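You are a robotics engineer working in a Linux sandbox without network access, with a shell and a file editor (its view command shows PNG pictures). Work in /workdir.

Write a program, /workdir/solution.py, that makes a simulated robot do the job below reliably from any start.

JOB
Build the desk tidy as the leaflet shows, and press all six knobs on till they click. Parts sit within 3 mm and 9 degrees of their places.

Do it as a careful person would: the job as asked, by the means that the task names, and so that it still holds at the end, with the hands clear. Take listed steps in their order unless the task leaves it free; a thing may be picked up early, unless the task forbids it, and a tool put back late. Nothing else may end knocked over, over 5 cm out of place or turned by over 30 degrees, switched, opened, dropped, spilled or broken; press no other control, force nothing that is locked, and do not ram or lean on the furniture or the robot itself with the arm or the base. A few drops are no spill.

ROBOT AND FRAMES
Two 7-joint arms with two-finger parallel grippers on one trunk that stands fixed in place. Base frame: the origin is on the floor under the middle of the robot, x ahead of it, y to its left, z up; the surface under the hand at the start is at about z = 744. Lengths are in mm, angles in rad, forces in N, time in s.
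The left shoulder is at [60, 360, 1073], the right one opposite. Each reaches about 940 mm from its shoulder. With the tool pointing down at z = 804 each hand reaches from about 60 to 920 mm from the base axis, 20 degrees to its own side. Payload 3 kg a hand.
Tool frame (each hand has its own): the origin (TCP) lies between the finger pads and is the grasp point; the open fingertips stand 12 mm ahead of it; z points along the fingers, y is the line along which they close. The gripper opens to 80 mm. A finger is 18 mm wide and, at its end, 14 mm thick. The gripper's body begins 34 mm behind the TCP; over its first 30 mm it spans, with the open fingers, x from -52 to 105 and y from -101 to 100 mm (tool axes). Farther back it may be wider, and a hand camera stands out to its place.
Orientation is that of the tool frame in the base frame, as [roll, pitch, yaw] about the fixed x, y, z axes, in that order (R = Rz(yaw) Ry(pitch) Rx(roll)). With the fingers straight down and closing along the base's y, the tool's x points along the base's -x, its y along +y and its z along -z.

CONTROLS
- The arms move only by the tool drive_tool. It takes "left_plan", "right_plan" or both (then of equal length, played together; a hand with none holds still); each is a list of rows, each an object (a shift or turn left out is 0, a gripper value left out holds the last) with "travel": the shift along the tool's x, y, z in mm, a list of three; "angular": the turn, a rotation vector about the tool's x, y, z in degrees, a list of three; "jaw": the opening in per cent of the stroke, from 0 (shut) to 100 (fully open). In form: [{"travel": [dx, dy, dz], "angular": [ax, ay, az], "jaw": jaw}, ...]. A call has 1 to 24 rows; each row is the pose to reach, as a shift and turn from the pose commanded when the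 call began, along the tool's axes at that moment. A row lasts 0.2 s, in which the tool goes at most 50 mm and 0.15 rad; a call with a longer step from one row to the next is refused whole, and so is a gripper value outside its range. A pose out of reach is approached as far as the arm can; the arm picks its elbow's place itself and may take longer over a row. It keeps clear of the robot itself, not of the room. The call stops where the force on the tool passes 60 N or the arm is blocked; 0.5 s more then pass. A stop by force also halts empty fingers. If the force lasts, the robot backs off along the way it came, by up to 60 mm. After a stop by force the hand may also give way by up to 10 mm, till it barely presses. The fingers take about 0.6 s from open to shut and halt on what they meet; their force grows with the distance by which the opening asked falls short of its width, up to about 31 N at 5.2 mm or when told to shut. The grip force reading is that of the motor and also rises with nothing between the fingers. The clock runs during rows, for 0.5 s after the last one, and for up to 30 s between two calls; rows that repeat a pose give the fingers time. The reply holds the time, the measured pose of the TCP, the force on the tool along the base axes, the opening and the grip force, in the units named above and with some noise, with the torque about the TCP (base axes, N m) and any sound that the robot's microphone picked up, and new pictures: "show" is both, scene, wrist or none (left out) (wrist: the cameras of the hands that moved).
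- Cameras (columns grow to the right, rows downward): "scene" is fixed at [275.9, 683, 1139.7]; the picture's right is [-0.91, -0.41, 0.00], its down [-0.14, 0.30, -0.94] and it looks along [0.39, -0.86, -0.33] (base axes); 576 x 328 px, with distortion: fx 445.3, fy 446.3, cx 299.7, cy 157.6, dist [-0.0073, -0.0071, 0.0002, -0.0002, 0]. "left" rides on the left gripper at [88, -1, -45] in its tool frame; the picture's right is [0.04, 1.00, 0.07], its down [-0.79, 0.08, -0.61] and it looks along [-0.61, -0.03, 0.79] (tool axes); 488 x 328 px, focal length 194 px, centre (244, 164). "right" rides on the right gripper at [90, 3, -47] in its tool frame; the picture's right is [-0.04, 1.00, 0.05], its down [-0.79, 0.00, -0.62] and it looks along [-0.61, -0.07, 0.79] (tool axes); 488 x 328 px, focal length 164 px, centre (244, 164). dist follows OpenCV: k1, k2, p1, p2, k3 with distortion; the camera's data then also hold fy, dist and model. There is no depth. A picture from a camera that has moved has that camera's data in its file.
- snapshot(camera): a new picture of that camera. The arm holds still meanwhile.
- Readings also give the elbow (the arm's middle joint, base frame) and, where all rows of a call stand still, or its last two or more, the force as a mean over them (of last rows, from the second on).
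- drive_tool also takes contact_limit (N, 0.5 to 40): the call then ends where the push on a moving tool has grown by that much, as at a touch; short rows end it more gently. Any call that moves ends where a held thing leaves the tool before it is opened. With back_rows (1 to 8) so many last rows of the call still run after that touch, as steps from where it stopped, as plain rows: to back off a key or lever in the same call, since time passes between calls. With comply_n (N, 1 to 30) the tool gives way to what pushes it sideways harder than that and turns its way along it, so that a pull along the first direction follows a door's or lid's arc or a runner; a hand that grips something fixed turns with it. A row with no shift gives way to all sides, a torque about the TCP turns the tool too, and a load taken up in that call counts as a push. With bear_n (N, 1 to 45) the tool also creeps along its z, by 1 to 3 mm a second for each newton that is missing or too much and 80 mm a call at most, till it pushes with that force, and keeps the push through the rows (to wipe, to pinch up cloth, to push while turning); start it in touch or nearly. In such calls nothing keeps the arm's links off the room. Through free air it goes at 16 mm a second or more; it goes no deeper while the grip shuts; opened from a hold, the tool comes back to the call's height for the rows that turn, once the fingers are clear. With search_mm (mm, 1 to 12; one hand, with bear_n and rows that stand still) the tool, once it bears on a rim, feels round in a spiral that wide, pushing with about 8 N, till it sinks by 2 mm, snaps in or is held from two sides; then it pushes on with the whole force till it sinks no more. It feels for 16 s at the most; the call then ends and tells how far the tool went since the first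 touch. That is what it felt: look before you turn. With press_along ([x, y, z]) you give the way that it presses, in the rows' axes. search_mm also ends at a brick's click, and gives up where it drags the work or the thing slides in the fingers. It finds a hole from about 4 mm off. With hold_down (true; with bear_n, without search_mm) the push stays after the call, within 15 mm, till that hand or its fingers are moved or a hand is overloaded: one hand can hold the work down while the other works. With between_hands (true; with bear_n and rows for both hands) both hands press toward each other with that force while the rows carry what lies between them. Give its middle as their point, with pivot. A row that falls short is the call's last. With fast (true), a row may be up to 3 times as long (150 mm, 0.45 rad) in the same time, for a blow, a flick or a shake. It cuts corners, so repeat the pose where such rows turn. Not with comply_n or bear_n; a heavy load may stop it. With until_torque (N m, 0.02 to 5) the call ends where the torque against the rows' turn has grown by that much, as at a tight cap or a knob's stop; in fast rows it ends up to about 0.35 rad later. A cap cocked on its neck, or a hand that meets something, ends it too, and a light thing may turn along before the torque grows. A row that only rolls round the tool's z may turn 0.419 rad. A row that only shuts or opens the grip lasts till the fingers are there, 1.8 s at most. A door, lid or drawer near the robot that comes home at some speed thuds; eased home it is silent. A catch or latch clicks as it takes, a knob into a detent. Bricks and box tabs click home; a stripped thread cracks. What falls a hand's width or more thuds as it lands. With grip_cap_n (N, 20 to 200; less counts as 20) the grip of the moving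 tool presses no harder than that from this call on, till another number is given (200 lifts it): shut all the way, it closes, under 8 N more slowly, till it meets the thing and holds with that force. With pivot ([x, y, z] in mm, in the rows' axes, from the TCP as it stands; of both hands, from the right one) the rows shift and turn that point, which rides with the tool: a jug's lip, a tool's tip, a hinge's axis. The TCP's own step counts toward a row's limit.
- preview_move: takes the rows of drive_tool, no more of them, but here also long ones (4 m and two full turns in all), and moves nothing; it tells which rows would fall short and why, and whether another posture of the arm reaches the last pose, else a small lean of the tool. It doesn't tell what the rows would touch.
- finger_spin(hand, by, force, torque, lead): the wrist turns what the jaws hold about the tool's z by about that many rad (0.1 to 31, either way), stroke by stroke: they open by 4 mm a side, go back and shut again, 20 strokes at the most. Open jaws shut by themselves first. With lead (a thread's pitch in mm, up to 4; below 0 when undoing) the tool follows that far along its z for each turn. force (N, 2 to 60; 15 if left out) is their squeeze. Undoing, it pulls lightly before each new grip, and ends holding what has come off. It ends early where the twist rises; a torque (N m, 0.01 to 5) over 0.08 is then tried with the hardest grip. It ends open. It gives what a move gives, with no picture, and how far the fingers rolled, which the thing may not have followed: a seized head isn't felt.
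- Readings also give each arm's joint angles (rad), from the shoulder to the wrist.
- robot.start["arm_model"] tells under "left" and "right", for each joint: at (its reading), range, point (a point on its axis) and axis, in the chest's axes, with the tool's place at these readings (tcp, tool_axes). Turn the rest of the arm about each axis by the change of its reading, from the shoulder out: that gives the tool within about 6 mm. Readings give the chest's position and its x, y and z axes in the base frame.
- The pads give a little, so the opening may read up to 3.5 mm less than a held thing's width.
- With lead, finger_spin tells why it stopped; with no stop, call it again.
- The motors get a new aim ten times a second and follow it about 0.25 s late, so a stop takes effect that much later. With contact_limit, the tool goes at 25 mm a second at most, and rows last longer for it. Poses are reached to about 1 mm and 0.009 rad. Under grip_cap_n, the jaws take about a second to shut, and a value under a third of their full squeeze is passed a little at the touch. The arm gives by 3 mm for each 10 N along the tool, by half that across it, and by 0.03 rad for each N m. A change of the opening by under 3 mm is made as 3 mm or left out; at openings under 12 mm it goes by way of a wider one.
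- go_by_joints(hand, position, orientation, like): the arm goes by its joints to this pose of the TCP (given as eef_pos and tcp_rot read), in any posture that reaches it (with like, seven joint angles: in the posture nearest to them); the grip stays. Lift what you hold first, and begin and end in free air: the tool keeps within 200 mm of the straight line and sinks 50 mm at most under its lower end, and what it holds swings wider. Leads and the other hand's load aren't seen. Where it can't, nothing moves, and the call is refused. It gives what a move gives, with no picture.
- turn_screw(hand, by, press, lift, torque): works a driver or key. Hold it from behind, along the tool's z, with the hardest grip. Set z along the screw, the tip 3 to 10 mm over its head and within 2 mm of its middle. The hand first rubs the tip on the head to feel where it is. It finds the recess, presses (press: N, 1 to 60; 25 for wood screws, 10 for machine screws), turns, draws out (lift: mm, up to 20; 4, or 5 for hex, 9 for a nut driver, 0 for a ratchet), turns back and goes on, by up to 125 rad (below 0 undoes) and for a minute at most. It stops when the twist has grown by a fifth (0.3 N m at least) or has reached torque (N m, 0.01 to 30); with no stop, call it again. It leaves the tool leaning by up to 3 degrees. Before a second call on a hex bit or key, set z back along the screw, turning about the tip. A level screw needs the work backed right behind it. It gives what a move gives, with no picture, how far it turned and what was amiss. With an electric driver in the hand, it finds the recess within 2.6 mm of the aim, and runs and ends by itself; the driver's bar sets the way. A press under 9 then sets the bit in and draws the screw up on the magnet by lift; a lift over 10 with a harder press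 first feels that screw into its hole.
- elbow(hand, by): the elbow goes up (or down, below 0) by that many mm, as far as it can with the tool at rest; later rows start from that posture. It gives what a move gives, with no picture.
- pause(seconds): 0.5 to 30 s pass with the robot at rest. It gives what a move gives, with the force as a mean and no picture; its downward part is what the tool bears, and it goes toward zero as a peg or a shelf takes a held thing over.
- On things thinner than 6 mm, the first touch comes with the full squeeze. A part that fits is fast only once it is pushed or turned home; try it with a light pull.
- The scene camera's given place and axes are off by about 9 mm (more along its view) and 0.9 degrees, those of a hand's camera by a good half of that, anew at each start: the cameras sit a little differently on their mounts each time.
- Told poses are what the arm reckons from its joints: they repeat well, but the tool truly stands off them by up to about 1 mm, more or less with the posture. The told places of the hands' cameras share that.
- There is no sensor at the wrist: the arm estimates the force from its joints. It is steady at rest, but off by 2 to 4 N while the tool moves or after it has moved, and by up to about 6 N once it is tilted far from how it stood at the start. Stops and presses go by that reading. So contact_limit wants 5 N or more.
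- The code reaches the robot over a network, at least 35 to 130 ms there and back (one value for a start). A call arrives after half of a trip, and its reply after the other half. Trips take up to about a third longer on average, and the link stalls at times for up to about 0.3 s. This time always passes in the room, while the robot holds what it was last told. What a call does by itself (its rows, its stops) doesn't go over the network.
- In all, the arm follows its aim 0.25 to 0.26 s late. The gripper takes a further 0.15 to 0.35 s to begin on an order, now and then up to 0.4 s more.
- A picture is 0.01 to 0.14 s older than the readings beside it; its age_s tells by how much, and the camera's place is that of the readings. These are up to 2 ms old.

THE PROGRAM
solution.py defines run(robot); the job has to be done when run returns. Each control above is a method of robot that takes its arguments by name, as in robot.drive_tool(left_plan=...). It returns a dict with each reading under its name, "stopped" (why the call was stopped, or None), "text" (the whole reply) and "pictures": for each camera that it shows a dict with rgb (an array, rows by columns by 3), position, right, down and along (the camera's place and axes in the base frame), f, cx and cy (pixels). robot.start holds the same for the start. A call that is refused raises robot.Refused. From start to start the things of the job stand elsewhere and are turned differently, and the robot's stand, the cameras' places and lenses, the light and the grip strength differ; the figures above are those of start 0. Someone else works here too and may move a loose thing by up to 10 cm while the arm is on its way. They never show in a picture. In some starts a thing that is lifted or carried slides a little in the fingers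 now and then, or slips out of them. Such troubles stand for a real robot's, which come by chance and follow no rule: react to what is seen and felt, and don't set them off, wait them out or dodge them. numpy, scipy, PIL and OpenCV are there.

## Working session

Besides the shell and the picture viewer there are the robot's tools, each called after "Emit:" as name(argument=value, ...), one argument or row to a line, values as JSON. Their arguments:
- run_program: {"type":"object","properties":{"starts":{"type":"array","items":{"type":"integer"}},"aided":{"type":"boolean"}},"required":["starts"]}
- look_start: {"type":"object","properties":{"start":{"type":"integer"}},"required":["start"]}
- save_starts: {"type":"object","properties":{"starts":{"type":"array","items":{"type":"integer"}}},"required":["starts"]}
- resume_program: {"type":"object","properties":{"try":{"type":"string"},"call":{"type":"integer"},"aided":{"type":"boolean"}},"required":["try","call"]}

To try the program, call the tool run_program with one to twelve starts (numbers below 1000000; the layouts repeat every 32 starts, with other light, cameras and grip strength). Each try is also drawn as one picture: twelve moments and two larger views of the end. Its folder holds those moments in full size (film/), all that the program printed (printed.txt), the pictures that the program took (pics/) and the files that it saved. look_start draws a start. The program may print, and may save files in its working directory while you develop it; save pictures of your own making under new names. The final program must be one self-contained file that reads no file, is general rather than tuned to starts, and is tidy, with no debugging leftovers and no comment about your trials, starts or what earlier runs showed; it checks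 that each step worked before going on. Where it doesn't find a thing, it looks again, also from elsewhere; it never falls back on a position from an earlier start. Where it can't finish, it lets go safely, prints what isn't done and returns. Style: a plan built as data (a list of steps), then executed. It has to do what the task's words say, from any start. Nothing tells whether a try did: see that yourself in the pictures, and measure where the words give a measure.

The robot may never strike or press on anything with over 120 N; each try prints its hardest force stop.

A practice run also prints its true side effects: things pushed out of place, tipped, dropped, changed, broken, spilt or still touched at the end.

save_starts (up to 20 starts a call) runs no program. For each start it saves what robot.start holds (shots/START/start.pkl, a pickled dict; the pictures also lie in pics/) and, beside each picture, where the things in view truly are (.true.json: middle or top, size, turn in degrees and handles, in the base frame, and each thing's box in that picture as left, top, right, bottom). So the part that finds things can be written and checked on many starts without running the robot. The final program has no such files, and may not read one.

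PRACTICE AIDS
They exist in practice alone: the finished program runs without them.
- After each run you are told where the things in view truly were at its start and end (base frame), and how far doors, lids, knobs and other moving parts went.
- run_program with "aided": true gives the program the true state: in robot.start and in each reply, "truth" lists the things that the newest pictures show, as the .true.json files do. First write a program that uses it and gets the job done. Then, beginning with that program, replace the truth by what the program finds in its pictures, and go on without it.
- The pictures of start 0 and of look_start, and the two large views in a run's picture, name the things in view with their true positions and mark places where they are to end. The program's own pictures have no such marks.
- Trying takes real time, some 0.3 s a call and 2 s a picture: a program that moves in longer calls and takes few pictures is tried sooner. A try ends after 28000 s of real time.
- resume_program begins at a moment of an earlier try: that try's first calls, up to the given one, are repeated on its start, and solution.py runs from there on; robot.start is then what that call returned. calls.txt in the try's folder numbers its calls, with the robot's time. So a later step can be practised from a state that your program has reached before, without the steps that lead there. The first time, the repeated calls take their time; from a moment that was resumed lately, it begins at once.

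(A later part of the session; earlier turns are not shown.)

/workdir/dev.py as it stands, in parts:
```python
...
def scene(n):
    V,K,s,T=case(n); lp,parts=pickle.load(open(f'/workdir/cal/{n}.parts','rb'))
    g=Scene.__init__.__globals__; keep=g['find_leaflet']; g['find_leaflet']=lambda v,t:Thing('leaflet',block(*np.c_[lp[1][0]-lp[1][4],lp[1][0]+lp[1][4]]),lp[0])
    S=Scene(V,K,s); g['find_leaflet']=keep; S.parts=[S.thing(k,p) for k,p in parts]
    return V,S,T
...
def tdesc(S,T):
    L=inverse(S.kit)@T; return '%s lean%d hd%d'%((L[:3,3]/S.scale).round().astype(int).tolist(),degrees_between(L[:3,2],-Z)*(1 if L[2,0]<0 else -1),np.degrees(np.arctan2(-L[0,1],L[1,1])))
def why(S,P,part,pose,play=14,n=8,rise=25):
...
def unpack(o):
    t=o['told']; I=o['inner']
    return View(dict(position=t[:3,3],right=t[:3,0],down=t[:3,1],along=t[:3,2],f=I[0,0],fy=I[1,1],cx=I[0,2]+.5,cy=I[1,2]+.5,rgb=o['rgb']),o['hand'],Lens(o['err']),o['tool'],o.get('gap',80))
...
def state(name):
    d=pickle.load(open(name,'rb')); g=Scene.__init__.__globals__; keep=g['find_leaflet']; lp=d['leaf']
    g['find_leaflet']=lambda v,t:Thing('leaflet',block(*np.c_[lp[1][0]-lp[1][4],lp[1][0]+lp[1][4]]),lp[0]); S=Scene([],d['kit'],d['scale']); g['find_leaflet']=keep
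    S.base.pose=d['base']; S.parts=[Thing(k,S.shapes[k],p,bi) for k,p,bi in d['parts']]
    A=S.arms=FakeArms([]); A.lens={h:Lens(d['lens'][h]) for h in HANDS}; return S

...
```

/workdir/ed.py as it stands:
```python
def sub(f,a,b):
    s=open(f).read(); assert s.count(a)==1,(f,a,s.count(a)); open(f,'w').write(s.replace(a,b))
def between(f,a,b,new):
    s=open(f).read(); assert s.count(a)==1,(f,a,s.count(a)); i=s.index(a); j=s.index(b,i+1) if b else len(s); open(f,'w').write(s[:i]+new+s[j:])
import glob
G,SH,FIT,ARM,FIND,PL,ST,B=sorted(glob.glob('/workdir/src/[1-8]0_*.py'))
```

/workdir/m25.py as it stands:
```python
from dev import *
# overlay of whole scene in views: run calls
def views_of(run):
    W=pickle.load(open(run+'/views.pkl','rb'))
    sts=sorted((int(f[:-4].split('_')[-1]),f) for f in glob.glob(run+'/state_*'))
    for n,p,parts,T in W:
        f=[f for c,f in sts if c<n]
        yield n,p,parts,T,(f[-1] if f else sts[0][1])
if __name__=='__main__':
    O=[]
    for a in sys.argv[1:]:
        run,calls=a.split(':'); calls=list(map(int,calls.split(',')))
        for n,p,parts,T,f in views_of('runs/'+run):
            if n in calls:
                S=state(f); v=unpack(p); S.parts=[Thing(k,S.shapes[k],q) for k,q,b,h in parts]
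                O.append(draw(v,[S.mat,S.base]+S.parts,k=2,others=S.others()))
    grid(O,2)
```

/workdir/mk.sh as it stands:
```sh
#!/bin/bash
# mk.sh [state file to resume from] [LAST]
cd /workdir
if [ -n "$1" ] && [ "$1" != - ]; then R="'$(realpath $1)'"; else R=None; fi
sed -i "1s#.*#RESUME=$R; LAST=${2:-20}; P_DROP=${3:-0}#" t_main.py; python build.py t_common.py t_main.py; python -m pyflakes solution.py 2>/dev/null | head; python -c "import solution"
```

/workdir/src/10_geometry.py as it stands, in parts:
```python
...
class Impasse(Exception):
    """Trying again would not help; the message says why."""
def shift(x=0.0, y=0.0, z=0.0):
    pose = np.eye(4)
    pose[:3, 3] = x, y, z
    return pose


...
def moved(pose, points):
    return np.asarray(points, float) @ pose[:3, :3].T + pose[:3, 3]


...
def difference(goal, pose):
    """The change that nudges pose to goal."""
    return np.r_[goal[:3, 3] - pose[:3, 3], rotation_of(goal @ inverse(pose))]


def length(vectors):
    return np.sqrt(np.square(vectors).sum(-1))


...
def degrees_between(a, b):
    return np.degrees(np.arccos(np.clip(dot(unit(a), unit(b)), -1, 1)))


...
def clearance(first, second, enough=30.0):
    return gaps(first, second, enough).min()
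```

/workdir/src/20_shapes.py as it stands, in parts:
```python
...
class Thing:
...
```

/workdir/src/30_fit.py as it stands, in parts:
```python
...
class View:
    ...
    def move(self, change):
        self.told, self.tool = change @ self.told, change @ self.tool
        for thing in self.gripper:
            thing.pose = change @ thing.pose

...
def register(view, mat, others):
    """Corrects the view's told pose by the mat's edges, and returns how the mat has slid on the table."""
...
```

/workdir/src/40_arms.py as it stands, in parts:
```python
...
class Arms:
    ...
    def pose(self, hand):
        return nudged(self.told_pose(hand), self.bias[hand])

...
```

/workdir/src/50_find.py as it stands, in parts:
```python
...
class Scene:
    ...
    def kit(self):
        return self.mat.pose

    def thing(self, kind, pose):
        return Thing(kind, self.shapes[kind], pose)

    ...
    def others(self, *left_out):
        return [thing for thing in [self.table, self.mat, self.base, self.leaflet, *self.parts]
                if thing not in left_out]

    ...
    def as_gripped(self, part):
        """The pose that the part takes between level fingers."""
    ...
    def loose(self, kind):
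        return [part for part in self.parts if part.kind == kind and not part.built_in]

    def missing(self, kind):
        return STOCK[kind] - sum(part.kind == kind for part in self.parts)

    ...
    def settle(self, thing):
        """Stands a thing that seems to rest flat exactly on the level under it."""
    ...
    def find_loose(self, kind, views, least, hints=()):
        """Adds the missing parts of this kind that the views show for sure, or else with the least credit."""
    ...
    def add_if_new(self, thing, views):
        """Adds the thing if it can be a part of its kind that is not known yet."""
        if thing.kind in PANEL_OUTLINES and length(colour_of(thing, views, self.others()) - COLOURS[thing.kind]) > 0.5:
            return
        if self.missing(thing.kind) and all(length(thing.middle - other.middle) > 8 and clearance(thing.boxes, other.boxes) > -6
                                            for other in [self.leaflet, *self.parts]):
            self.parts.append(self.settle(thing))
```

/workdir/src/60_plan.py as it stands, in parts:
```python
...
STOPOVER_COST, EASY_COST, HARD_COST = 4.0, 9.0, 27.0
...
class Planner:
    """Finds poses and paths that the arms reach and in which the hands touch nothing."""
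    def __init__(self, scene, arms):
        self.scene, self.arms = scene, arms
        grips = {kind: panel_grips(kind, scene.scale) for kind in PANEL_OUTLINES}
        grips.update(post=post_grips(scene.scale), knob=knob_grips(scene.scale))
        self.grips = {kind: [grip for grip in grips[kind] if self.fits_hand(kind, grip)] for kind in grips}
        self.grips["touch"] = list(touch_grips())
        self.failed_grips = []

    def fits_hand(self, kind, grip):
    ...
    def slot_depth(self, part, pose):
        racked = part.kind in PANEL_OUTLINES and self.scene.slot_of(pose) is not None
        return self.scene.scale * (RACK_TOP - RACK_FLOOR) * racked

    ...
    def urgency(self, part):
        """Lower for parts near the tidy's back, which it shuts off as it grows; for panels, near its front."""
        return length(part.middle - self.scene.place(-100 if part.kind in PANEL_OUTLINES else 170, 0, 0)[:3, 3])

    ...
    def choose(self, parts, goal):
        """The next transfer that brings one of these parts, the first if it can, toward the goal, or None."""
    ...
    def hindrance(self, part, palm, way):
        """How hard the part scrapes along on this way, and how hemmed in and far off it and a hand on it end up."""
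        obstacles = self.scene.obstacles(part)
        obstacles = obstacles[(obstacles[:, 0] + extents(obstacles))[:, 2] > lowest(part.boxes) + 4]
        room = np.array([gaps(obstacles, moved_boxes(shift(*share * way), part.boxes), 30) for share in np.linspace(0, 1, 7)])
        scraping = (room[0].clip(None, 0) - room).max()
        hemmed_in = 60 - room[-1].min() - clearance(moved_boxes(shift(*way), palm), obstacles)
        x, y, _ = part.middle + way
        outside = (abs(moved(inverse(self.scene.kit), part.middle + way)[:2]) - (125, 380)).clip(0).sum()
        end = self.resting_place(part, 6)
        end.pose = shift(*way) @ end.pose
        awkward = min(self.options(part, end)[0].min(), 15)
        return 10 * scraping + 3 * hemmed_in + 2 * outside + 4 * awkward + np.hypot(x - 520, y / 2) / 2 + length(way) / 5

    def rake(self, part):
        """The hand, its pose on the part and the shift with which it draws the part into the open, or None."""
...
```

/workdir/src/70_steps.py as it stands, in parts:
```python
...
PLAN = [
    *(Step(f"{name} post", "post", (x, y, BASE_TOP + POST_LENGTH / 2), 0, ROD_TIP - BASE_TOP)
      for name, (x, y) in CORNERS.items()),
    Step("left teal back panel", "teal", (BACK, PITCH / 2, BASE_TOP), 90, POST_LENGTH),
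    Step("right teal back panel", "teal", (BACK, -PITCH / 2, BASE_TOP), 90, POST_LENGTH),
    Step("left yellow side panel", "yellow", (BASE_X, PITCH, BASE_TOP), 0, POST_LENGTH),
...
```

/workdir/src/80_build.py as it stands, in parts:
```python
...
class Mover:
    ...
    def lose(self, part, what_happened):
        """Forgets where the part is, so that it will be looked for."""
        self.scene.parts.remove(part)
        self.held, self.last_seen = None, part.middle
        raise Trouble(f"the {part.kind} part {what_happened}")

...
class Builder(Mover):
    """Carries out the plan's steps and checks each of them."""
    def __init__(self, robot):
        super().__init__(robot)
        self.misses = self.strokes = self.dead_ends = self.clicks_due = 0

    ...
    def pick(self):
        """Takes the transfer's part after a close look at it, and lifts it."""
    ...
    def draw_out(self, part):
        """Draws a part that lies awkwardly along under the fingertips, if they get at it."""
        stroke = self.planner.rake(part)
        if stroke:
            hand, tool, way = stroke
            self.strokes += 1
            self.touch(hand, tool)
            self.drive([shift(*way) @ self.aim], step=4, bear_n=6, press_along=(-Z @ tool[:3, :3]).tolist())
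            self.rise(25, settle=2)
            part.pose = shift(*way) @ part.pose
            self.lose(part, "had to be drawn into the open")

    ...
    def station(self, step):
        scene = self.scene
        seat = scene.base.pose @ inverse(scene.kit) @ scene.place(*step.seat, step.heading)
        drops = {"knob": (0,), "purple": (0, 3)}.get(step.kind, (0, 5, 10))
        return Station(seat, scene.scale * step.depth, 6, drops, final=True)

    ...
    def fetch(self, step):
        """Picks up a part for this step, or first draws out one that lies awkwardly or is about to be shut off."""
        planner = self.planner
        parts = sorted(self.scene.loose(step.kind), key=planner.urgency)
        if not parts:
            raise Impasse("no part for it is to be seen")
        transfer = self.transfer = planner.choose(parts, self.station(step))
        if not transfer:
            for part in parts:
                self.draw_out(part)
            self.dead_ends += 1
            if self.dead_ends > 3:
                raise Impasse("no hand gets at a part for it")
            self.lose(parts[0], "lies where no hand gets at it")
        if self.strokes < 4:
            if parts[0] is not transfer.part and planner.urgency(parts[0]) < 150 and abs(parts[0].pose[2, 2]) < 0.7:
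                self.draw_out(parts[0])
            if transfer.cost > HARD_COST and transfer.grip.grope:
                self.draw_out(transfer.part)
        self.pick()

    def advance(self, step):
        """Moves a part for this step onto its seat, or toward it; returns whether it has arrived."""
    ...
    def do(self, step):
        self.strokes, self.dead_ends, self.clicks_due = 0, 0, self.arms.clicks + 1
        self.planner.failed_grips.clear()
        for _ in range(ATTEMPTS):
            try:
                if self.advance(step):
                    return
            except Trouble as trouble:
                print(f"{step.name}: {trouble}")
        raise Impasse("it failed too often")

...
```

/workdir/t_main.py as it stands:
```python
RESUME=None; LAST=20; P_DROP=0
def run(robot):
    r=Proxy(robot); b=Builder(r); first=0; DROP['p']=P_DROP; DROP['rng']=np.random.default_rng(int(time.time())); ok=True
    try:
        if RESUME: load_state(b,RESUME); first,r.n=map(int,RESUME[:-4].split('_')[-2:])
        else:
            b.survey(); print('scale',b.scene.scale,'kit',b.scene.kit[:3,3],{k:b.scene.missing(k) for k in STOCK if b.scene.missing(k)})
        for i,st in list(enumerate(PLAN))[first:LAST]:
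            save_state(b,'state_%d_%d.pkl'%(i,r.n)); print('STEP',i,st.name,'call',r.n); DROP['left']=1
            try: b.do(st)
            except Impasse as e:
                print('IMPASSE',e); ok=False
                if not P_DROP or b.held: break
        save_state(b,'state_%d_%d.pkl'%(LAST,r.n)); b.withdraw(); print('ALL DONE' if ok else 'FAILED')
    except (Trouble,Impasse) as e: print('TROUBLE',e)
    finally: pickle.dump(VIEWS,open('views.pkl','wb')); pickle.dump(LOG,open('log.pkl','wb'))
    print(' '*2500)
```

```bash
cd /workdir && rm -rf src_bak4 && cp -r src src_bak4 && python - <<'E'
from ed import *
between(FIND,'''        if self.missing(thing.kind) and all(length(thing.middle - other.middle) > 8''',None,'''        in_front = moved(inverse(self.leaflet.pose), thing.middle)[2] > 3
        overlap = min(0, clearance(thing.boxes, self.leaflet.boxes))
        apart = all(length(thing.middle - other.middle) > 8 and clearance(thing.boxes, other.boxes) > -6
                    for other in self.parts)
        if self.missing(thing.kind) and apart and (in_front or overlap > -6):
            self.parts.append(self.settle(thing))
            self.leaflet.pose = self.leaflet.pose @ shift(z=overlap * in_front)


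''')
sub(FIND,'''"""Adds the thing if it can be a part of its kind that is not known yet."""''','''"""Adds the thing if it can be a part that is not known yet. It may have pushed the leaflet back."""''')
sub(PL,'''        self.failed_grips = []
''','''        self.failed_grips, self.strokes = [], []
''')
sub(PL,'''        return 10 * scraping + 3 * hemmed_in + 2 * outside + 4 * awkward + np.hypot(x - 520, y / 2) / 2 + length(way) / 5
''','''        in_vain = sum(length(part.middle - start) < 10 and degrees_between(way, tried) < 55 for start, tried in self.strokes)
        return (10 * scraping + 3 * hemmed_in + 2 * outside + 4 * awkward + 200 * in_vain
                + np.hypot(x - 520, y / 2) / 2 + length(way) / 5)
''')
sub(B,'''        self.misses = self.strokes = self.dead_ends = self.clicks_due = 0''','''        self.misses = self.dead_ends = self.clicks_due = 0''')
sub(B,'''        stroke = self.planner.rake(part)
        if stroke:
            hand, tool, way = stroke
            self.strokes += 1
''','''        stroke = not self.planner.slot_depth(part, part.pose) and self.planner.rake(part)
        if stroke:
            hand, tool, way = stroke
            self.planner.strokes.append((part.middle, way))
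''')
sub(B,'''        if self.strokes < 4:''','''        if len(planner.strokes) < 4:''')
sub(B,'''        self.strokes, self.dead_ends, self.clicks_due = 0, 0, self.arms.clicks + 1
        self.planner.failed_grips.clear()
''','''        self.dead_ends, self.clicks_due = 0, self.arms.clicks + 1
        self.planner.failed_grips, self.planner.strokes = [], []
''')
E
cat > m51.py <<'E'
from m25 import *
def pdesc(S,p): return '%s@%s z%s y%s'%(p.kind,(moved(inverse(S.kit),p.middle)/S.scale).round().astype(int).tolist(),(p.pose[:3,2]@S.kit[:3,:3]).round(1).tolist(),round(abs(p.pose[2,1]),2))
run=sys.argv[1]; lo,hi=map(int,sys.argv[2].split(',')); st=PLAN[int(sys.argv[3])]
W=[w for w in views_of('runs/'+run) if lo<w[0]<=hi][:5]
S=state(W[0][4]); S.parts=[Thing(k,S.shapes[k],q,b) for k,q,b,h in W[0][2]]; V=[unpack(w[1]) for w in W]
for v in V: v.move(inverse(register(v,S.mat,S.others())))
L=S.leaflet.pose; S.find_loose(st.kind,V,.78); part=S.parts[-1]; print(S.missing(st.kind),pdesc(S,part),difference(S.leaflet.pose,L))
P=Planner(S,S.arms); b=Builder.__new__(Builder); b.scene=S
t=P.choose([part],b.station(st)); print(t and (t.hand,t.cost,tdesc(S,t.start.pose@t.take),tdesc(S,t.end.pose@t.leave)))
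why(S,P,part,S.as_gripped(part),6)
for i in range(3):
    r=P.rake(part); print('rake',r and (r[0],tdesc(S,r[1]),(r[2]@S.kit[:3,:3]).round())); P.strokes.append((part.middle,r[2]))
E
python m51.py 029_start169 76,156 0; python m51.py 029_start186 96,109 0
```

```text
0 post@[185, 78, 1] z[1.0, -0.0, 0.0] y0.0 [13.22  2.34 -7.75 -0.    0.    0.  ]
('left', np.float64(32.08915527047526), '[165, 78, 11] lean-10 hd179', '[-64, -70, 21] lean-10 hd0')
     left [165, 78, 11] lean-10 hd179 [ 595.   10.   27. -146.] 6.3 8 base
     left [166, 78, 7] lean-10 hd179 [ 596.   10.   27. -145.] 2.9 12 base
     left [182, 78, 11] lean-10 hd179 [ 609.    9.   29. -147.] 2.0 14 leaflet
     left [159, 78, 11] lean0 hd179 [ 617.    0.   41. -154.] 0.3 14 leaflet
     left [158, 78, 7] lean-10 hd179 [ 590.   10.   26. -145.] 0.0 8 base
     left [183, 78, 7] lean-10 hd179 [ 610.    9.   29. -147.] -0.5 14 leaflet
     left [158, 78, 11] lean-10 hd179 [ 589.   10.   26. -145.] -0.7 8 base
     left [185, 78, 11] lean-10 hd179 [ 612.    9.   29. -147.] -0.7 14 leaflet
rake ('left', '[185, 78, 24] lean0 hd-14', array([-43.,  25.,   0.]))
rake ('left', '[211, 79, 25] lean9 hd15', array([-43., -25.,   0.]))
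rake ('left', '[166, 78, 24] lean0 hd-14', array([-0., 50., -0.]))
0 post@[185, 139, 1] z[1.0, -0.0, -0.0] y0.0 [ 4.61 -0.46 -2.68 -0.   -0.   -0.  ]
None
     left [214, 137, 10] lean20 hd-2 [678.   6.  28.  13.] 3.8 0 leaflet
     left [208, 138, 10] lean20 hd-2 [672.   7.  26.  14.] 5.0 14 teal
     left [211, 138, 6] lean10 hd-2 [700.   2.  45.  10.] 3.4 3 table
     left [210, 138, 10] lean10 hd-2 [699.   2.  45.  10.] 5.0 14 teal
     left [158, 140, 11] lean0 hd177 [ 680.   -0.   52. -171.] 3.5 14 leaflet
     left [157, 140, 6] lean10 hd-2 [649.   3.  33.  11.] 3.4 3 table
     left [157, 140, 10] lean10 hd-2 [648.   3.  34.  11.] 3.6 3 mat
     left [158, 140, 7] lean0 hd-2 [681.  -0.  51.   9.] 3.7 3 mat
rake ('left', '[191, 139, 25] lean10 hd5', array([-50.,  -5.,  -0.]))
rake ('left', '[165, 139, 24] lean0 hd5', array([-21., -46.,  -0.]))
rake ('left', '[185, 139, 24] lean0 hd20', array([-29.,  41.,  -0.]))
```

```bash
cd /workdir && python - <<'E'
from ed import *
between(B,'''    def fetch(self, step):''','''    def advance(self, step):''','''    def fetch(self, step):
        """Picks up a part for this step, or first draws out one that lies awkwardly or is about to be shut off."""
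        planner, goal, transfer = self.planner, self.station(step), None
        parts = sorted(self.scene.loose(step.kind), key=planner.urgency)
        if not parts:
            raise Impasse("no part for it is to be seen")
        if planner.urgency(parts[0]) < 150 and abs(parts[0].pose[2, 2]) < 0.7 and len(planner.strokes) < 4:
            transfer = planner.choose(parts[:1], goal)
            if not transfer or transfer.cost > 1.4 * HARD_COST:
                self.draw_out(parts[0])
        transfer = self.transfer = transfer or planner.choose(parts, goal)
        if not transfer:
            for part in parts:
                self.draw_out(part)
            self.dead_ends += 1
            if self.dead_ends > 3:
                raise Impasse("no hand gets at a part for it")
            self.lose(parts[0], "lies where no hand gets at it")
        if transfer.cost > HARD_COST and transfer.grip.grope and len(planner.strokes) < 4:
            self.draw_out(transfer.part)
        self.pick()

''')
E
./mk.sh - ; (timeout 550 python m11.py 2>&1 | cut -c1-200 | tail -30)
```

```text
105 [3.  1.  6.9 1.4] leaf [202. 130.] 217.0 missing {} panel min 0.83 p0.0:90 p0.0:94 p0.0:92 p0.0:90 p0.0:93 p0.0:0 p0.0:0 p0.0:0 p0.0:0 p0.0:0 p0.0:90 k0.0:100 k0.0:99 k0.0:100 k0.0:100 k0.0:99 k0.
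127 [ 3.1  1.4 38.2  1.4] leaf [218.  79.] 217.0 missing {} panel min 0.68 p0.0:92 p0.0:92 p0.0:94 p0.0:95 p0.0:76 p0.0:22 p0.0:0 p0.0:0 p0.0:90 p0.0:0 p0.0:0 p0.0:0 p0.0:28 p0.0:26 p0.0:0 p0.0:24 p0.
   BAD teal [0.16 2.6 ] 0 0 0
   BAD pink [1.42 1.41] 0 0 0
128 [3.1 0.5 5.9 1.5] leaf [166.  22.] 214.0 missing {} panel min 0.87 p0.0:94 p0.0:94 p0.0:95 p0.0:94 p0.0:95 p0.0:92 k0.0:96 k0.0:99 k0.0:95 k0.0:99 k0.0:97 k0.0:97
129 [3.1 1.7 5.5 3.4] leaf [197.  -1.] 207.0 missing {} panel min 0.73 p0.0:91 p0.0:96 p0.0:88 p0.0:87 p0.0:90 p0.0:88 k0.0:98 k0.0:100 k0.0:98 k0.0:98 k0.0:94 k0.0:99
   BAD teal [ 1.87 -1.11] 0 0 0
130 [ 3.7  2.7 38.7  1.5] leaf [226. -65.] 195.0 missing {} panel min 0.74 p0.0:82 p0.0:91 p0.0:90 p0.0:77 p0.0:84 p0.0:0 p0.0:0 p0.0:0 p0.0:42 p0.0:0 p0.0:84 p0.0:0 p0.0:0 p0.0:12 p0.0:15 p0.0:0 p0.0
131 [3.5 1.3 6.2 1.6] leaf [203.  85.] 217.0 missing {} panel min 0.79 p0.0:95 p0.0:90 p0.0:85 p0.0:90 p0.0:93 p0.0:86 k0.0:98 k0.0:99 k0.0:98 k0.0:98 k0.0:100 k0.0:95
132 [3.1 2.9 8.3 5.4] leaf [221. -79.] 217.0 missing {} panel min 0.63 p0.0:92 p0.0:88 p0.0:89 p0.0:89 p0.0:87 p0.0:0 p0.0:0 p0.0:0 p0.0:0 p0.0:0 p0.0:0 p0.0:25 p0.0:0 p0.0:0 p0.0:34 p0.0:0 p0.0:17 p0
138 [3.2 0.6 6.8 3.7] leaf [226.  18.] 217.0 missing {} panel min 0.85 p0.0:91 p0.0:93 p0.0:89 p0.0:94 p0.0:92 p0.0:87 k0.0:100 k0.0:99 k0.0:94 k0.0:97 k0.0:97 k0.0:98
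141 [ 3.5  2.2 34.5  5.8] leaf [222. -52.] 198.0 missing {} panel min 0.70 p0.0:85 p0.0:88 p0.0:91 p0.0:91 p0.0:87 p0.0:84 p0.0:0 p0.0:0 p0.0:0 p0.0:0 p0.0:0 p0.0:0 p0.0:32 p0.0:0 p0.0:0 p0.0:0 p0.0:0
147 [ 3.2  1.9 39.6  8.2] leaf [231. -58.] 196.0 missing {} panel min 0.78 p0.0:71 p0.0:94 p0.0:94 p0.0:87 p0.0:89 p0.0:76 p0.0:26 p0.0:0 p0.0:22 p0.0:0 p0.0:80 p0.0:0 p0.0:0 p0.0:0 p0.0:0 p0.0:0 p0.0
154 [3.5 1.5 7.2 3. ] leaf [218.  83.] 209.0 missing {} panel min 0.84 p0.0:90 p0.0:90 p0.0:91 p0.0:91 p0.0:91 p0.0:0 p0.0:0 p0.0:90 k0.0:100 k0.0:96 k0.0:95 k0.0:99 k0.0:98 k0.0:97
155 [3.7 0.8 6.1 6.8] leaf [209.  38.] 215.0 missing {} panel min 0.86 p0.0:91 p0.0:90 p0.0:93 p0.0:92 p0.0:90 p0.0:91 k0.0:99 k0.0:100 k0.0:98 k0.0:96 k0.0:97 k0.0:54 k0.0:92
   BAD yellow [2.41 0.45] 0.6429101107532915 0 0
   BAD pink [ 2.04 -0.21] 0 0 0
157 [ 3.8  3.  41.7 11.7] leaf [213. -32.] 211.0 missing {} panel min 0.76 p0.0:85 p0.0:85 p0.0:83 p0.0:89 p0.0:87 p0.0:85 p0.0:0 p0.0:0 p0.0:0 p0.0:0 p0.0:0 p0.0:0 p0.0:26 p0.0:0 p0.0:0 p0.0:0 p0.0:0
158 [3.5 2.6 6.2 6. ] leaf [ 165. -102.] 217.0 missing {} panel min 0.79 p0.0:94 p0.0:89 p0.0:91 p0.0:91 p0.0:93 p0.0:91 k0.0:100 k0.0:92 k0.0:99 k0.0:98 k0.0:100 k0.0:91
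```

Emit:
run_program(
  starts=[169,201,233,218,223,300],
  aided=true,
)

```text
start 169: the program ran to its end; ended at 917 s after 564 calls; force stops 0; side effects: none; picture: runs/030_start169/film.png
truly, at the start (base frame, mm): grooved post middle [448.0, 82.0, 782.0], turned 96.0 degrees; grooved post middle [533.0, 166.0, 792.0], turned 82.0 degrees; grooved post middle [625.0, 405.0, 792.0], turned 42.0 degrees; grooved post middle [480.0, 9.0, 782.0], turned -73.0 degrees; grooved post middle [716.0, -155.0, 792.0], turned 148.0 degrees; grooved post middle [765.0, 205.0, 768.0], turned -171.0 degrees; teal tidy panel middle [596.0, 282.0, 793.0], turned -75.0 degrees; teal tidy panel middle [651.0, 296.0, 793.0], turned -75.0 degrees; yellow tidy panel middle [631.0, -79.0, 792.0], turned -75.0 degrees; yellow tidy panel middle [741.0, -51.0, 792.0], turned 105.0 degrees; orange tidy panel middle [541.0, 268.0, 786.0], turned 105.0 degrees; purple divider middle [486.0, 253.0, 786.0], turned -75.0 degrees; pink tidy panel middle [576.0, -94.0, 779.0], turned 105.0 degrees; pink tidy panel middle [686.0, -65.0, 779.0], turned 105.0 degrees; raspberry knob middle [403.0, 256.0, 753.0], turned -162.0 degrees; raspberry knob middle [557.0, 403.0, 762.0], turned -164.0 degrees
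truly, at the end (base frame, mm): grooved post middle [616.0, 170.0, 803.0], turned 104.0 degrees; grooved post middle [696.0, 122.0, 803.0], turned 104.0 degrees; grooved post middle [680.0, 187.0, 803.0], turned 14.0 degrees; grooved post middle [632.0, 106.0, 803.0], turned -76.0 degrees; grooved post middle [713.0, 59.0, 803.0], turned 105.0 degrees; grooved post middle [649.0, 42.0, 803.0], turned -164.0 degrees; teal tidy panel middle [687.0, 155.0, 802.0], turned -76.0 degrees; teal tidy panel middle [704.0, 90.0, 802.0], turned -75.0 degrees; yellow tidy panel middle [647.0, 178.0, 801.0], turned 14.0 degrees; yellow tidy panel middle [681.0, 51.0, 801.0], turned 14.0 degrees; orange tidy panel middle [664.0, 114.0, 795.0], turned -166.0 degrees; purple divider middle [672.0, 82.0, 786.0], turned -75.0 degrees; pink tidy panel middle [624.0, 138.0, 787.0], turned 104.0 degrees; pink tidy panel middle [640.0, 74.0, 787.0], turned 104.0 degrees; raspberry knob middle [649.0, 42.0, 849.0], turned -102.0 degrees; raspberry knob middle [680.0, 187.0, 849.0], turned -103.0 degrees

start 201: the program ran to its end; ended at 1263 s after 761 calls; force stops 0; side effects: none; picture: runs/030_start201/film.png
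truly, at the start (base frame, mm): grooved post middle [448.0, 82.0, 782.0], turned 96.0 degrees; grooved post middle [533.0, 166.0, 792.0], turned 82.0 degrees; grooved post middle [625.0, 405.0, 792.0], turned 42.0 degrees; grooved post middle [480.0, 9.0, 782.0], turned -73.0 degrees; grooved post middle [716.0, -155.0, 792.0], turned 148.0 degrees; grooved post middle [764.0, 206.0, 768.0], turned -171.0 degrees; teal tidy panel middle [596.0, 282.0, 793.0], turned -75.0 degrees; teal tidy panel middle [651.0, 296.0, 793.0], turned -75.0 degrees; yellow tidy panel middle [631.0, -79.0, 792.0], turned -75.0 degrees; yellow tidy panel middle [741.0, -51.0, 792.0], turned 105.0 degrees; orange tidy panel middle [541.0, 268.0, 786.0], turned 105.0 degrees; purple divider middle [486.0, 253.0, 786.0], turned -75.0 degrees; pink tidy panel middle [576.0, -94.0, 779.0], turned 105.0 degrees; pink tidy panel middle [686.0, -65.0, 779.0], turned 105.0 degrees; raspberry knob middle [403.0, 256.0, 753.0], turned -162.0 degrees; raspberry knob middle [557.0, 403.0, 762.0], turned -164.0 degrees
truly, at the end (base frame, mm): grooved post middle [645.0, 41.0, 803.0], turned 110.0 degrees; grooved post middle [691.0, 121.0, 803.0], turned 104.0 degrees; grooved post middle [675.0, 185.0, 803.0], turned 12.0 degrees; grooved post middle [628.0, 105.0, 803.0], turned -76.0 degrees; grooved post middle [709.0, 58.0, 803.0], turned 104.0 degrees; grooved post middle [611.0, 169.0, 803.0], turned -166.0 degrees; teal tidy panel middle [683.0, 153.0, 802.0], turned -75.0 degrees; teal tidy panel middle [700.0, 90.0, 802.0], turned -75.0 degrees; yellow tidy panel middle [676.0, 50.0, 801.0], turned 14.0 degrees; orange tidy panel middle [660.0, 114.0, 795.0], turned -165.0 degrees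; purple divider middle [668.0, 82.0, 786.0], turned -75.0 degrees; pink tidy panel middle [620.0, 137.0, 787.0], turned 104.0 degrees; pink tidy panel middle [635.0, 73.0, 787.0], turned 105.0 degrees; raspberry knob middle [644.0, 41.0, 849.0], turned 153.0 degrees; raspberry knob middle [675.0, 186.0, 849.0], turned 64.0 degrees; raspberry knob middle [611.0, 169.0, 849.0], turned -71.0 degrees

start 233: the program ran to its end; ended at 914 s after 571 calls; force stops 0; side effects: none; picture: runs/030_start233/film.png
truly, at the start (base frame, mm): grooved post middle [448.0, 82.0, 782.0], turned 96.0 degrees; grooved post middle [533.0, 166.0, 792.0], turned 82.0 degrees; grooved post middle [625.0, 405.0, 792.0], turned 42.0 degrees; grooved post middle [480.0, 9.0, 782.0], turned -73.0 degrees; grooved post middle [716.0, -155.0, 792.0], turned 148.0 degrees; grooved post middle [764.0, 208.0, 768.0], turned -171.0 degrees; teal tidy panel middle [596.0, 282.0, 793.0], turned -75.0 degrees; teal tidy panel middle [651.0, 296.0, 793.0], turned -75.0 degrees; yellow tidy panel middle [631.0, -79.0, 792.0], turned -75.0 degrees; yellow tidy panel middle [741.0, -51.0, 792.0], turned 105.0 degrees; orange tidy panel middle [541.0, 268.0, 786.0], turned 105.0 degrees; purple divider middle [486.0, 253.0, 786.0], turned -75.0 degrees; pink tidy panel middle [576.0, -94.0, 779.0], turned 105.0 degrees; pink tidy panel middle [686.0, -65.0, 779.0], turned 105.0 degrees; raspberry knob middle [403.0, 256.0, 753.0], turned -162.0 degrees; raspberry knob middle [557.0, 403.0, 762.0], turned -164.0 degrees
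truly, at the end (base frame, mm): grooved post middle [612.0, 169.0, 803.0], turned 106.0 degrees; grooved post middle [693.0, 121.0, 803.0], turned 105.0 degrees; grooved post middle [676.0, 185.0, 803.0], turned 15.0 degrees; grooved post middle [628.0, 105.0, 803.0], turned -76.0 degrees; grooved post middle [709.0, 57.0, 803.0], turned 104.0 degrees; grooved post middle [645.0, 41.0, 803.0], turned -165.0 degrees; teal tidy panel middle [684.0, 152.0, 802.0], turned -75.0 degrees; teal tidy panel middle [701.0, 89.0, 802.0], turned -75.0 degrees; yellow tidy panel middle [644.0, 177.0, 801.0], turned 15.0 degrees; yellow tidy panel middle [677.0, 49.0, 801.0], turned 14.0 degrees; orange tidy panel middle [661.0, 113.0, 795.0], turned -166.0 degrees; purple divider middle [669.0, 81.0, 786.0], turned -75.0 degrees; pink tidy panel middle [620.0, 137.0, 787.0], turned 105.0 degrees; pink tidy panel middle [637.0, 73.0, 787.0], turned 105.0 degrees; raspberry knob middle [645.0, 41.0, 849.0], turned -57.0 degrees; raspberry knob middle [675.0, 185.0, 849.0], turned -123.0 degrees

start 218: the program ran to its end; ended at 1118 s after 606 calls; force stops 0; side effects: none; picture: runs/030_start218/film.png
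truly, at the start (base frame, mm): grooved post middle [667.0, 357.0, 777.0], turned 177.0 degrees; grooved post middle [465.0, 95.0, 777.0], turned -3.0 degrees; grooved post middle [813.0, 140.0, 752.0], turned -96.0 degrees; grooved post middle [539.0, -292.0, 787.0], turned 143.0 degrees; grooved post middle [481.0, -53.0, 787.0], turned -109.0 degrees; grooved post middle [716.0, -221.0, 787.0], turned 146.0 degrees; teal tidy panel middle [725.0, 196.0, 788.0], turned 84.0 degrees; teal tidy panel middle [570.0, -164.0, 788.0], turned -96.0 degrees; yellow tidy panel middle [548.0, 214.0, 787.0], turned -96.0 degrees; yellow tidy panel middle [511.0, -158.0, 787.0], turned -96.0 degrees; orange tidy panel middle [629.0, -170.0, 781.0], turned -96.0 degrees; purple divider middle [688.0, -176.0, 780.0], turned 84.0 degrees; pink tidy panel middle [607.0, 208.0, 773.0], turned 84.0 degrees; pink tidy panel middle [666.0, 202.0, 773.0], turned 84.0 degrees; raspberry knob middle [582.0, 47.0, 756.0], turned 132.0 degrees; raspberry knob middle [518.0, 225.0, 756.0], turned -26.0 degrees
truly, at the end (base frame, mm): grooved post middle [626.0, -52.0, 799.0], turned -95.0 degrees; grooved post middle [633.0, 17.0, 799.0], turned -95.0 degrees; grooved post middle [694.0, -58.0, 799.0], turned 83.0 degrees; grooved post middle [640.0, 86.0, 799.0], turned 174.0 degrees; grooved post middle [708.0, 79.0, 799.0], turned 84.0 degrees; grooved post middle [701.0, 11.0, 799.0], turned -6.0 degrees; teal tidy panel middle [697.0, -24.0, 797.0], turned 84.0 degrees; teal tidy panel middle [705.0, 45.0, 797.0], turned -96.0 degrees; yellow tidy panel middle [660.0, -54.0, 796.0], turned -5.0 degrees; yellow tidy panel middle [675.0, 83.0, 796.0], turned -6.0 degrees; orange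 tidy panel middle [667.0, 14.0, 790.0], turned 175.0 degrees; purple divider middle [664.0, -20.0, 780.0], turned 84.0 degrees; pink tidy panel middle [636.0, 52.0, 782.0], turned 84.0 degrees; pink tidy panel middle [629.0, -18.0, 782.0], turned 84.0 degrees; raspberry knob middle [701.0, 11.0, 847.0], turned -140.0 degrees; raspberry knob middle [633.0, 17.0, 847.0], turned -105.0 degrees

start 223: the program ran to its end; ended at 508 s after 262 calls; force stops 0; side effects: none; picture: runs/030_start223/film.png
truly, at the start (base frame, mm): grooved post middle [711.0, 238.0, 771.0], turned -75.0 degrees; grooved post middle [629.0, -37.0, 780.0], turned -105.0 degrees; grooved post middle [883.0, 89.0, 780.0], turned 111.0 degrees; grooved post middle [597.0, -436.0, 771.0], turned -136.0 degrees; grooved post middle [636.0, -171.0, 780.0], turned 169.0 degrees; grooved post middle [867.0, -177.0, 753.0], turned -108.0 degrees; teal tidy panel middle [723.0, 68.0, 781.0], turned 76.0 degrees; teal tidy panel middle [635.0, -277.0, 781.0], turned -104.0 degrees; yellow tidy panel middle [689.0, -291.0, 781.0], turned 76.0 degrees; yellow tidy panel middle [778.0, 54.0, 781.0], turned 76.0 degrees; orange tidy panel middle [669.0, 82.0, 775.0], turned 76.0 degrees; purple divider middle [832.0, 40.0, 774.0], turned 76.0 degrees; pink tidy panel middle [580.0, -263.0, 767.0], turned 76.0 degrees; pink tidy panel middle [743.0, -305.0, 767.0], turned 76.0 degrees; raspberry knob middle [668.0, 230.0, 741.0], turned 11.0 degrees; raspberry knob middle [593.0, -45.0, 751.0], turned -120.0 degrees
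truly, at the end (base frame, mm): grooved post middle [703.0, -179.0, 792.0], turned 166.0 degrees; grooved post middle [799.0, -68.0, 792.0], turned 76.0 degrees; grooved post middle [970.0, 78.0, 744.0], turned 76.0 degrees; grooved post middle [719.0, -115.0, 792.0], turned 166.0 degrees; grooved post middle [783.0, -132.0, 792.0], turned -14.0 degrees; grooved post middle [767.0, -195.0, 792.0], turned 166.0 degrees; teal tidy panel middle [723.0, 68.0, 781.0], turned 76.0 degrees; teal tidy panel middle [635.0, -277.0, 781.0], turned -104.0 degrees; yellow tidy panel middle [689.0, -291.0, 781.0], turned 76.0 degrees; yellow tidy panel middle [778.0, 54.0, 781.0], turned 76.0 degrees; orange tidy panel middle [669.0, 82.0, 775.0], turned 76.0 degrees; purple divider middle [832.0, 40.0, 774.0], turned 76.0 degrees; pink tidy panel middle [580.0, -263.0, 767.0], turned 76.0 degrees; pink tidy panel middle [743.0, -305.0, 767.0], turned 76.0 degrees; raspberry knob middle [668.0, 230.0, 741.0], turned 11.0 degrees; raspberry knob middle [593.0, -45.0, 751.0], turned -120.0 degrees

start 300: the program ran to its end; ended at 929 s after 558 calls; force stops 0; side effects: none; picture: runs/030_start300/film.png
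truly, at the start (base frame, mm): grooved post middle [546.0, 30.0, 780.0], turned -120.0 degrees; grooved post middle [583.0, 307.0, 741.0], turned 84.0 degrees; grooved post middle [860.0, -28.0, 741.0], turned -86.0 degrees; grooved post middle [529.0, -40.0, 780.0], turned -89.0 degrees; grooved post middle [579.0, -399.0, 780.0], turned 161.0 degrees; grooved post middle [905.0, -331.0, 741.0], turned 53.0 degrees; teal tidy panel middle [749.0, 128.0, 781.0], turned 94.0 degrees; teal tidy panel middle [775.0, -248.0, 781.0], turned 94.0 degrees; yellow tidy panel middle [571.0, 116.0, 780.0], turned -86.0 degrees; yellow tidy panel middle [597.0, -260.0, 780.0], turned -86.0 degrees; orange tidy panel middle [631.0, 120.0, 774.0], turned -86.0 degrees; purple divider middle [715.0, -252.0, 773.0], turned -86.0 degrees; pink tidy panel middle [656.0, -256.0, 766.0], turned 94.0 degrees; pink tidy panel middle [690.0, 124.0, 766.0], turned 94.0 degrees; raspberry knob middle [542.0, 82.0, 749.0], turned 61.0 degrees; raspberry knob middle [607.0, -187.0, 749.0], turned 105.0 degrees
truly, at the end (base frame, mm): grooved post middle [753.0, 10.0, 792.0], turned -86.0 degrees; grooved post middle [683.0, 5.0, 792.0], turned 95.0 degrees; grooved post middle [688.0, -64.0, 792.0], turned 94.0 degrees; grooved post middle [762.0, -128.0, 792.0], turned -86.0 degrees; grooved post middle [693.0, -133.0, 792.0], turned 95.0 degrees; grooved post middle [757.0, -59.0, 792.0], turned -178.0 degrees; teal tidy panel middle [760.0, -94.0, 790.0], turned 95.0 degrees; teal tidy panel middle [756.0, -24.0, 790.0], turned 94.0 degrees; yellow tidy panel middle [718.0, 8.0, 789.0], turned 3.0 degrees; yellow tidy panel middle [728.0, -130.0, 789.0], turned 4.0 degrees;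 orange tidy panel middle [723.0, -61.0, 783.0], turned 4.0 degrees; purple divider middle [726.0, -96.0, 773.0], turned -86.0 degrees; pink tidy panel middle [687.0, -29.0, 775.0], turned 94.0 degrees; pink tidy panel middle [691.0, -99.0, 775.0], turned 93.0 degrees; raspberry knob middle [688.0, -64.0, 840.0], turned 107.0 degrees; raspberry knob middle [753.0, 10.0, 840.0], turned 173.0 degrees
```

```bash
cd /workdir; python br.py 6 900; grep -v "steer\|lower" runs/030_start223/printed.txt | cut -c1-220 | grep -v "^ *$" | tail -60
```

```text
== runs/030_start169
19 knob#535: L3(0>0) ALL DONE
== runs/030_start201
1 post#113: L19(20>-70)S !is not in the fingers, which closed to 0.0 mm! <121 post@[-59,-126,11]z[1,-,-]y> R25(0>0)S R15(20>-70)S L2(0>0) !it jams on its way down! insp0.79(-1,7,1) on x x x !it jams on its way down! insp0.82(0,5,0) aside L2(0>0)
9 yellow#432: R3(0>0) !it jams on its way down! insp0.54(-1,7,0) on x x x !it does not go in! insp0.89(-1,8,-0) aside L3(0>0)
19 knob#716: L3(0>0) SLIP15 <726 knob@[-49,-98,8]z[,,1]y> L3(-14>-15) ALL DONE
== runs/030_start218
0 post#68: rake <76 post@[185,133,6]z[-1,.1,-.1]y.01> rake <96 post@[186,136,1]z[1,-,-]y> rake <116 post@[185,155,1]z[1,,]y> R2(0>0)
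19 knob#579: L3(15>14) ALL DONE
== runs/030_start223
1 post#111: L11(-39>-40)S SLIP5 <122 post@[223,267,1]z[1,,]y> R2(-10>-10)
5 post#223: NORAKE !lies where no hand gets at it! <223 post@[223,267,1]z[1,,]y> NORAKE !lies where no hand gets at it! <235 post@[224,267,1]z[1,,]y> NORAKE !lies where no hand gets at it! <248 post@[224,267,1]z[1,,]y> NORAKE IMPASSE no hand gets at a part for it FAILED
== runs/030_start233
19 knob#546: L3(0>0) ALL DONE
== runs/030_start300
19 knob#533: R3(-15>-15) ALL DONE
scale 0.9360082974357465 kit [ 706.2  -111.99  743.62] {}
STEP 0 back middle post call 68
 pick right 20.5 [150, -24, 16] lean12 hd0 -> [-137, 110, 22] lean0 hd0 STOPOVER t=96
  #71 refit post 0.89/73 [-0.35  0.58  0.    0.03]
  #73 refit post 0.91/101 [-0.35 -0.01  0.01 -0.01]
  #78 WIDE1 0.77/67 [-3.34  0.13 -3.93 -0.02  5.93  0.24]
  #78 hold 0.63/63 [-0.17  0.04  0.1   0.    0.22  0.13]
  #81 hold 0.67/68 [0.07 0.08 0.08 0.   0.14 0.04]
 pick right 1.6 [-57, -81, 72] lean0 hd-176 -> [85, 0, 84] lean0 hd0  t=155
  #93 refit post 0.97/117 [-0.02 -0.11  0.02  0.03]
  #95 refit post 0.96/109 [-0.15  0.2   0.05  0.02]
  #101 hold 0.99/102 [-0.55  0.06  0.05  0.03 -0.09  0.02]
  #111 refit seat 0.97/111 [ 0.2  -0.23 -0.64 -0.13]
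STEP 1 back left post call 111
 pick left 11.2 [129, 255, 72] lean-39 hd-144 -> [-84, -30, 72] lean-40 hd-120 STOPOVER t=193
  #116 refit post 1.00/37 [-0.1  -0.06  0.    0.41]
  #118 refit post 0.88/76 [-0.27  0.04 -0.02 -0.35]
    #122 {'stopped': 'stopped in row 5 (left hand): the held thing left the tool; the commanded pose is now the measured one'}
back left post: the post part slipped out of the fingers
 searched #122-134 missing [] ['post@[223, 267, 1] z[1.0, 0.0, 0.0] y0.0'] [(0.0, 0.36), (0.0, 0.57), (0.0, 0.0), (0.0, 0.4), (0.0, 0.9)]
 pick right 2.0 [-100, 56, 72] lean-10 hd0 -> [85, 70, 84] lean-10 hd179  t=239
  #138 refit post 0.93/116 [ 0.19 -0.11 -0.01 -1.17]
  #140 refit post 0.92/113 [ 0.16  0.08 -0.02  0.83]
  #146 hold 0.96/101 [ 0.25 -0.08  0.06  0.2   0.28 -0.02]
  #156 refit seat 0.98/112 [ 0.27 -0.44 -0.28 -0.33]
STEP 2 back right post call 156
 pick right 6.8 [-142, 110, 17] lean-50 hd179 -> [84, -74, 89] lean40 hd89  t=283
  #161 refit post 0.92/90 [ 0.18 -2.13  0.01 -0.58]
  #163 refit post 0.91/80 [ 0.03 -0.13  0.01  0.15]
  #169 hold 1.00/68 [-0.74 -0.2   0.62 -0.01 -0.62 -0.04]
  #179 refit seat 0.93/106 [-0.06  0.74 -0.65  0.66]
STEP 3 front middle post call 179
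 pick right 1.8 [-26, -366, 62] lean0 hd58 -> [15, -1, 84] lean0 hd0  t=321
  #184 refit post 0.92/116 [-0.29  0.36 -0.01  0.19]
  #186 refit post 0.94/112 [-0.06 -0.27 -0.04 -0.58]
  #191 hold 0.99/102 [-0.55 -0.    0.35 -0.13  0.08  0.05]
  #201 refit seat 0.98/111 [ 0.24  0.38 -0.87 -1.01]
STEP 4 front right post call 201
 pick left 3.2 [-87, 363, 62] lean-30 hd-60 -> [15, -70, 84] lean-29 hd179  t=354
  #205 refit post 1.00/48 [-0.08  0.13 -0.    0.64]
  #207 refit post 0.95/117 [ 0.18 -0.07 -0.03  0.39]
  #213 hold 0.98/96 [-0.11  0.67  0.21 -0.16 -0.25 -0.04]
  #223 refit seat 0.97/71 [ 0.17 -0.31 -0.44  0.19]
STEP 5 front left post call 223
 RAKE post@[223, 267, 1] z[1.0, 0.0, 0.0] y0.0 None
front left post: the post part lies where no hand gets at it
 searched #223-235 missing [] ['post@[223, 267, 1] z[1.0, 0.0, 0.0] y0.0'] [(0.0, 0.0), (0.0, 0.4), (0.0, 0.62), (0.0, 0.52), (0.0, 0.95)]
 RAKE post@[223, 267, 1] z[1.0, 0.0, 0.0] y0.0 None
front left post: the post part lies where no hand gets at it
 searched #235-248 missing [] ['post@[224, 267, 1] z[1.0, 0.0, 0.0] y0.0'] [(0.0, 0.29), (0.0, 0.47), (0.0, 0.3), (0.0, 0.48), (0.0, 0.94)]
 RAKE post@[224, 267, 1] z[1.0, 0.0, 0.0] y0.0 None
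front left post: the post part lies where no hand gets at it
 searched #248-261 missing [] ['post@[224, 267, 1] z[1.0, 0.0, 0.0] y0.0'] [(0.0, 0.0), (0.0, 0.18), (0.0, 0.0), (0.0, 0.0), (0.0, 0.95)]
 RAKE post@[224, 267, 1] z[1.0, 0.0, 0.0] y0.0 None
IMPASSE no hand gets at a part for it
FAILED
```

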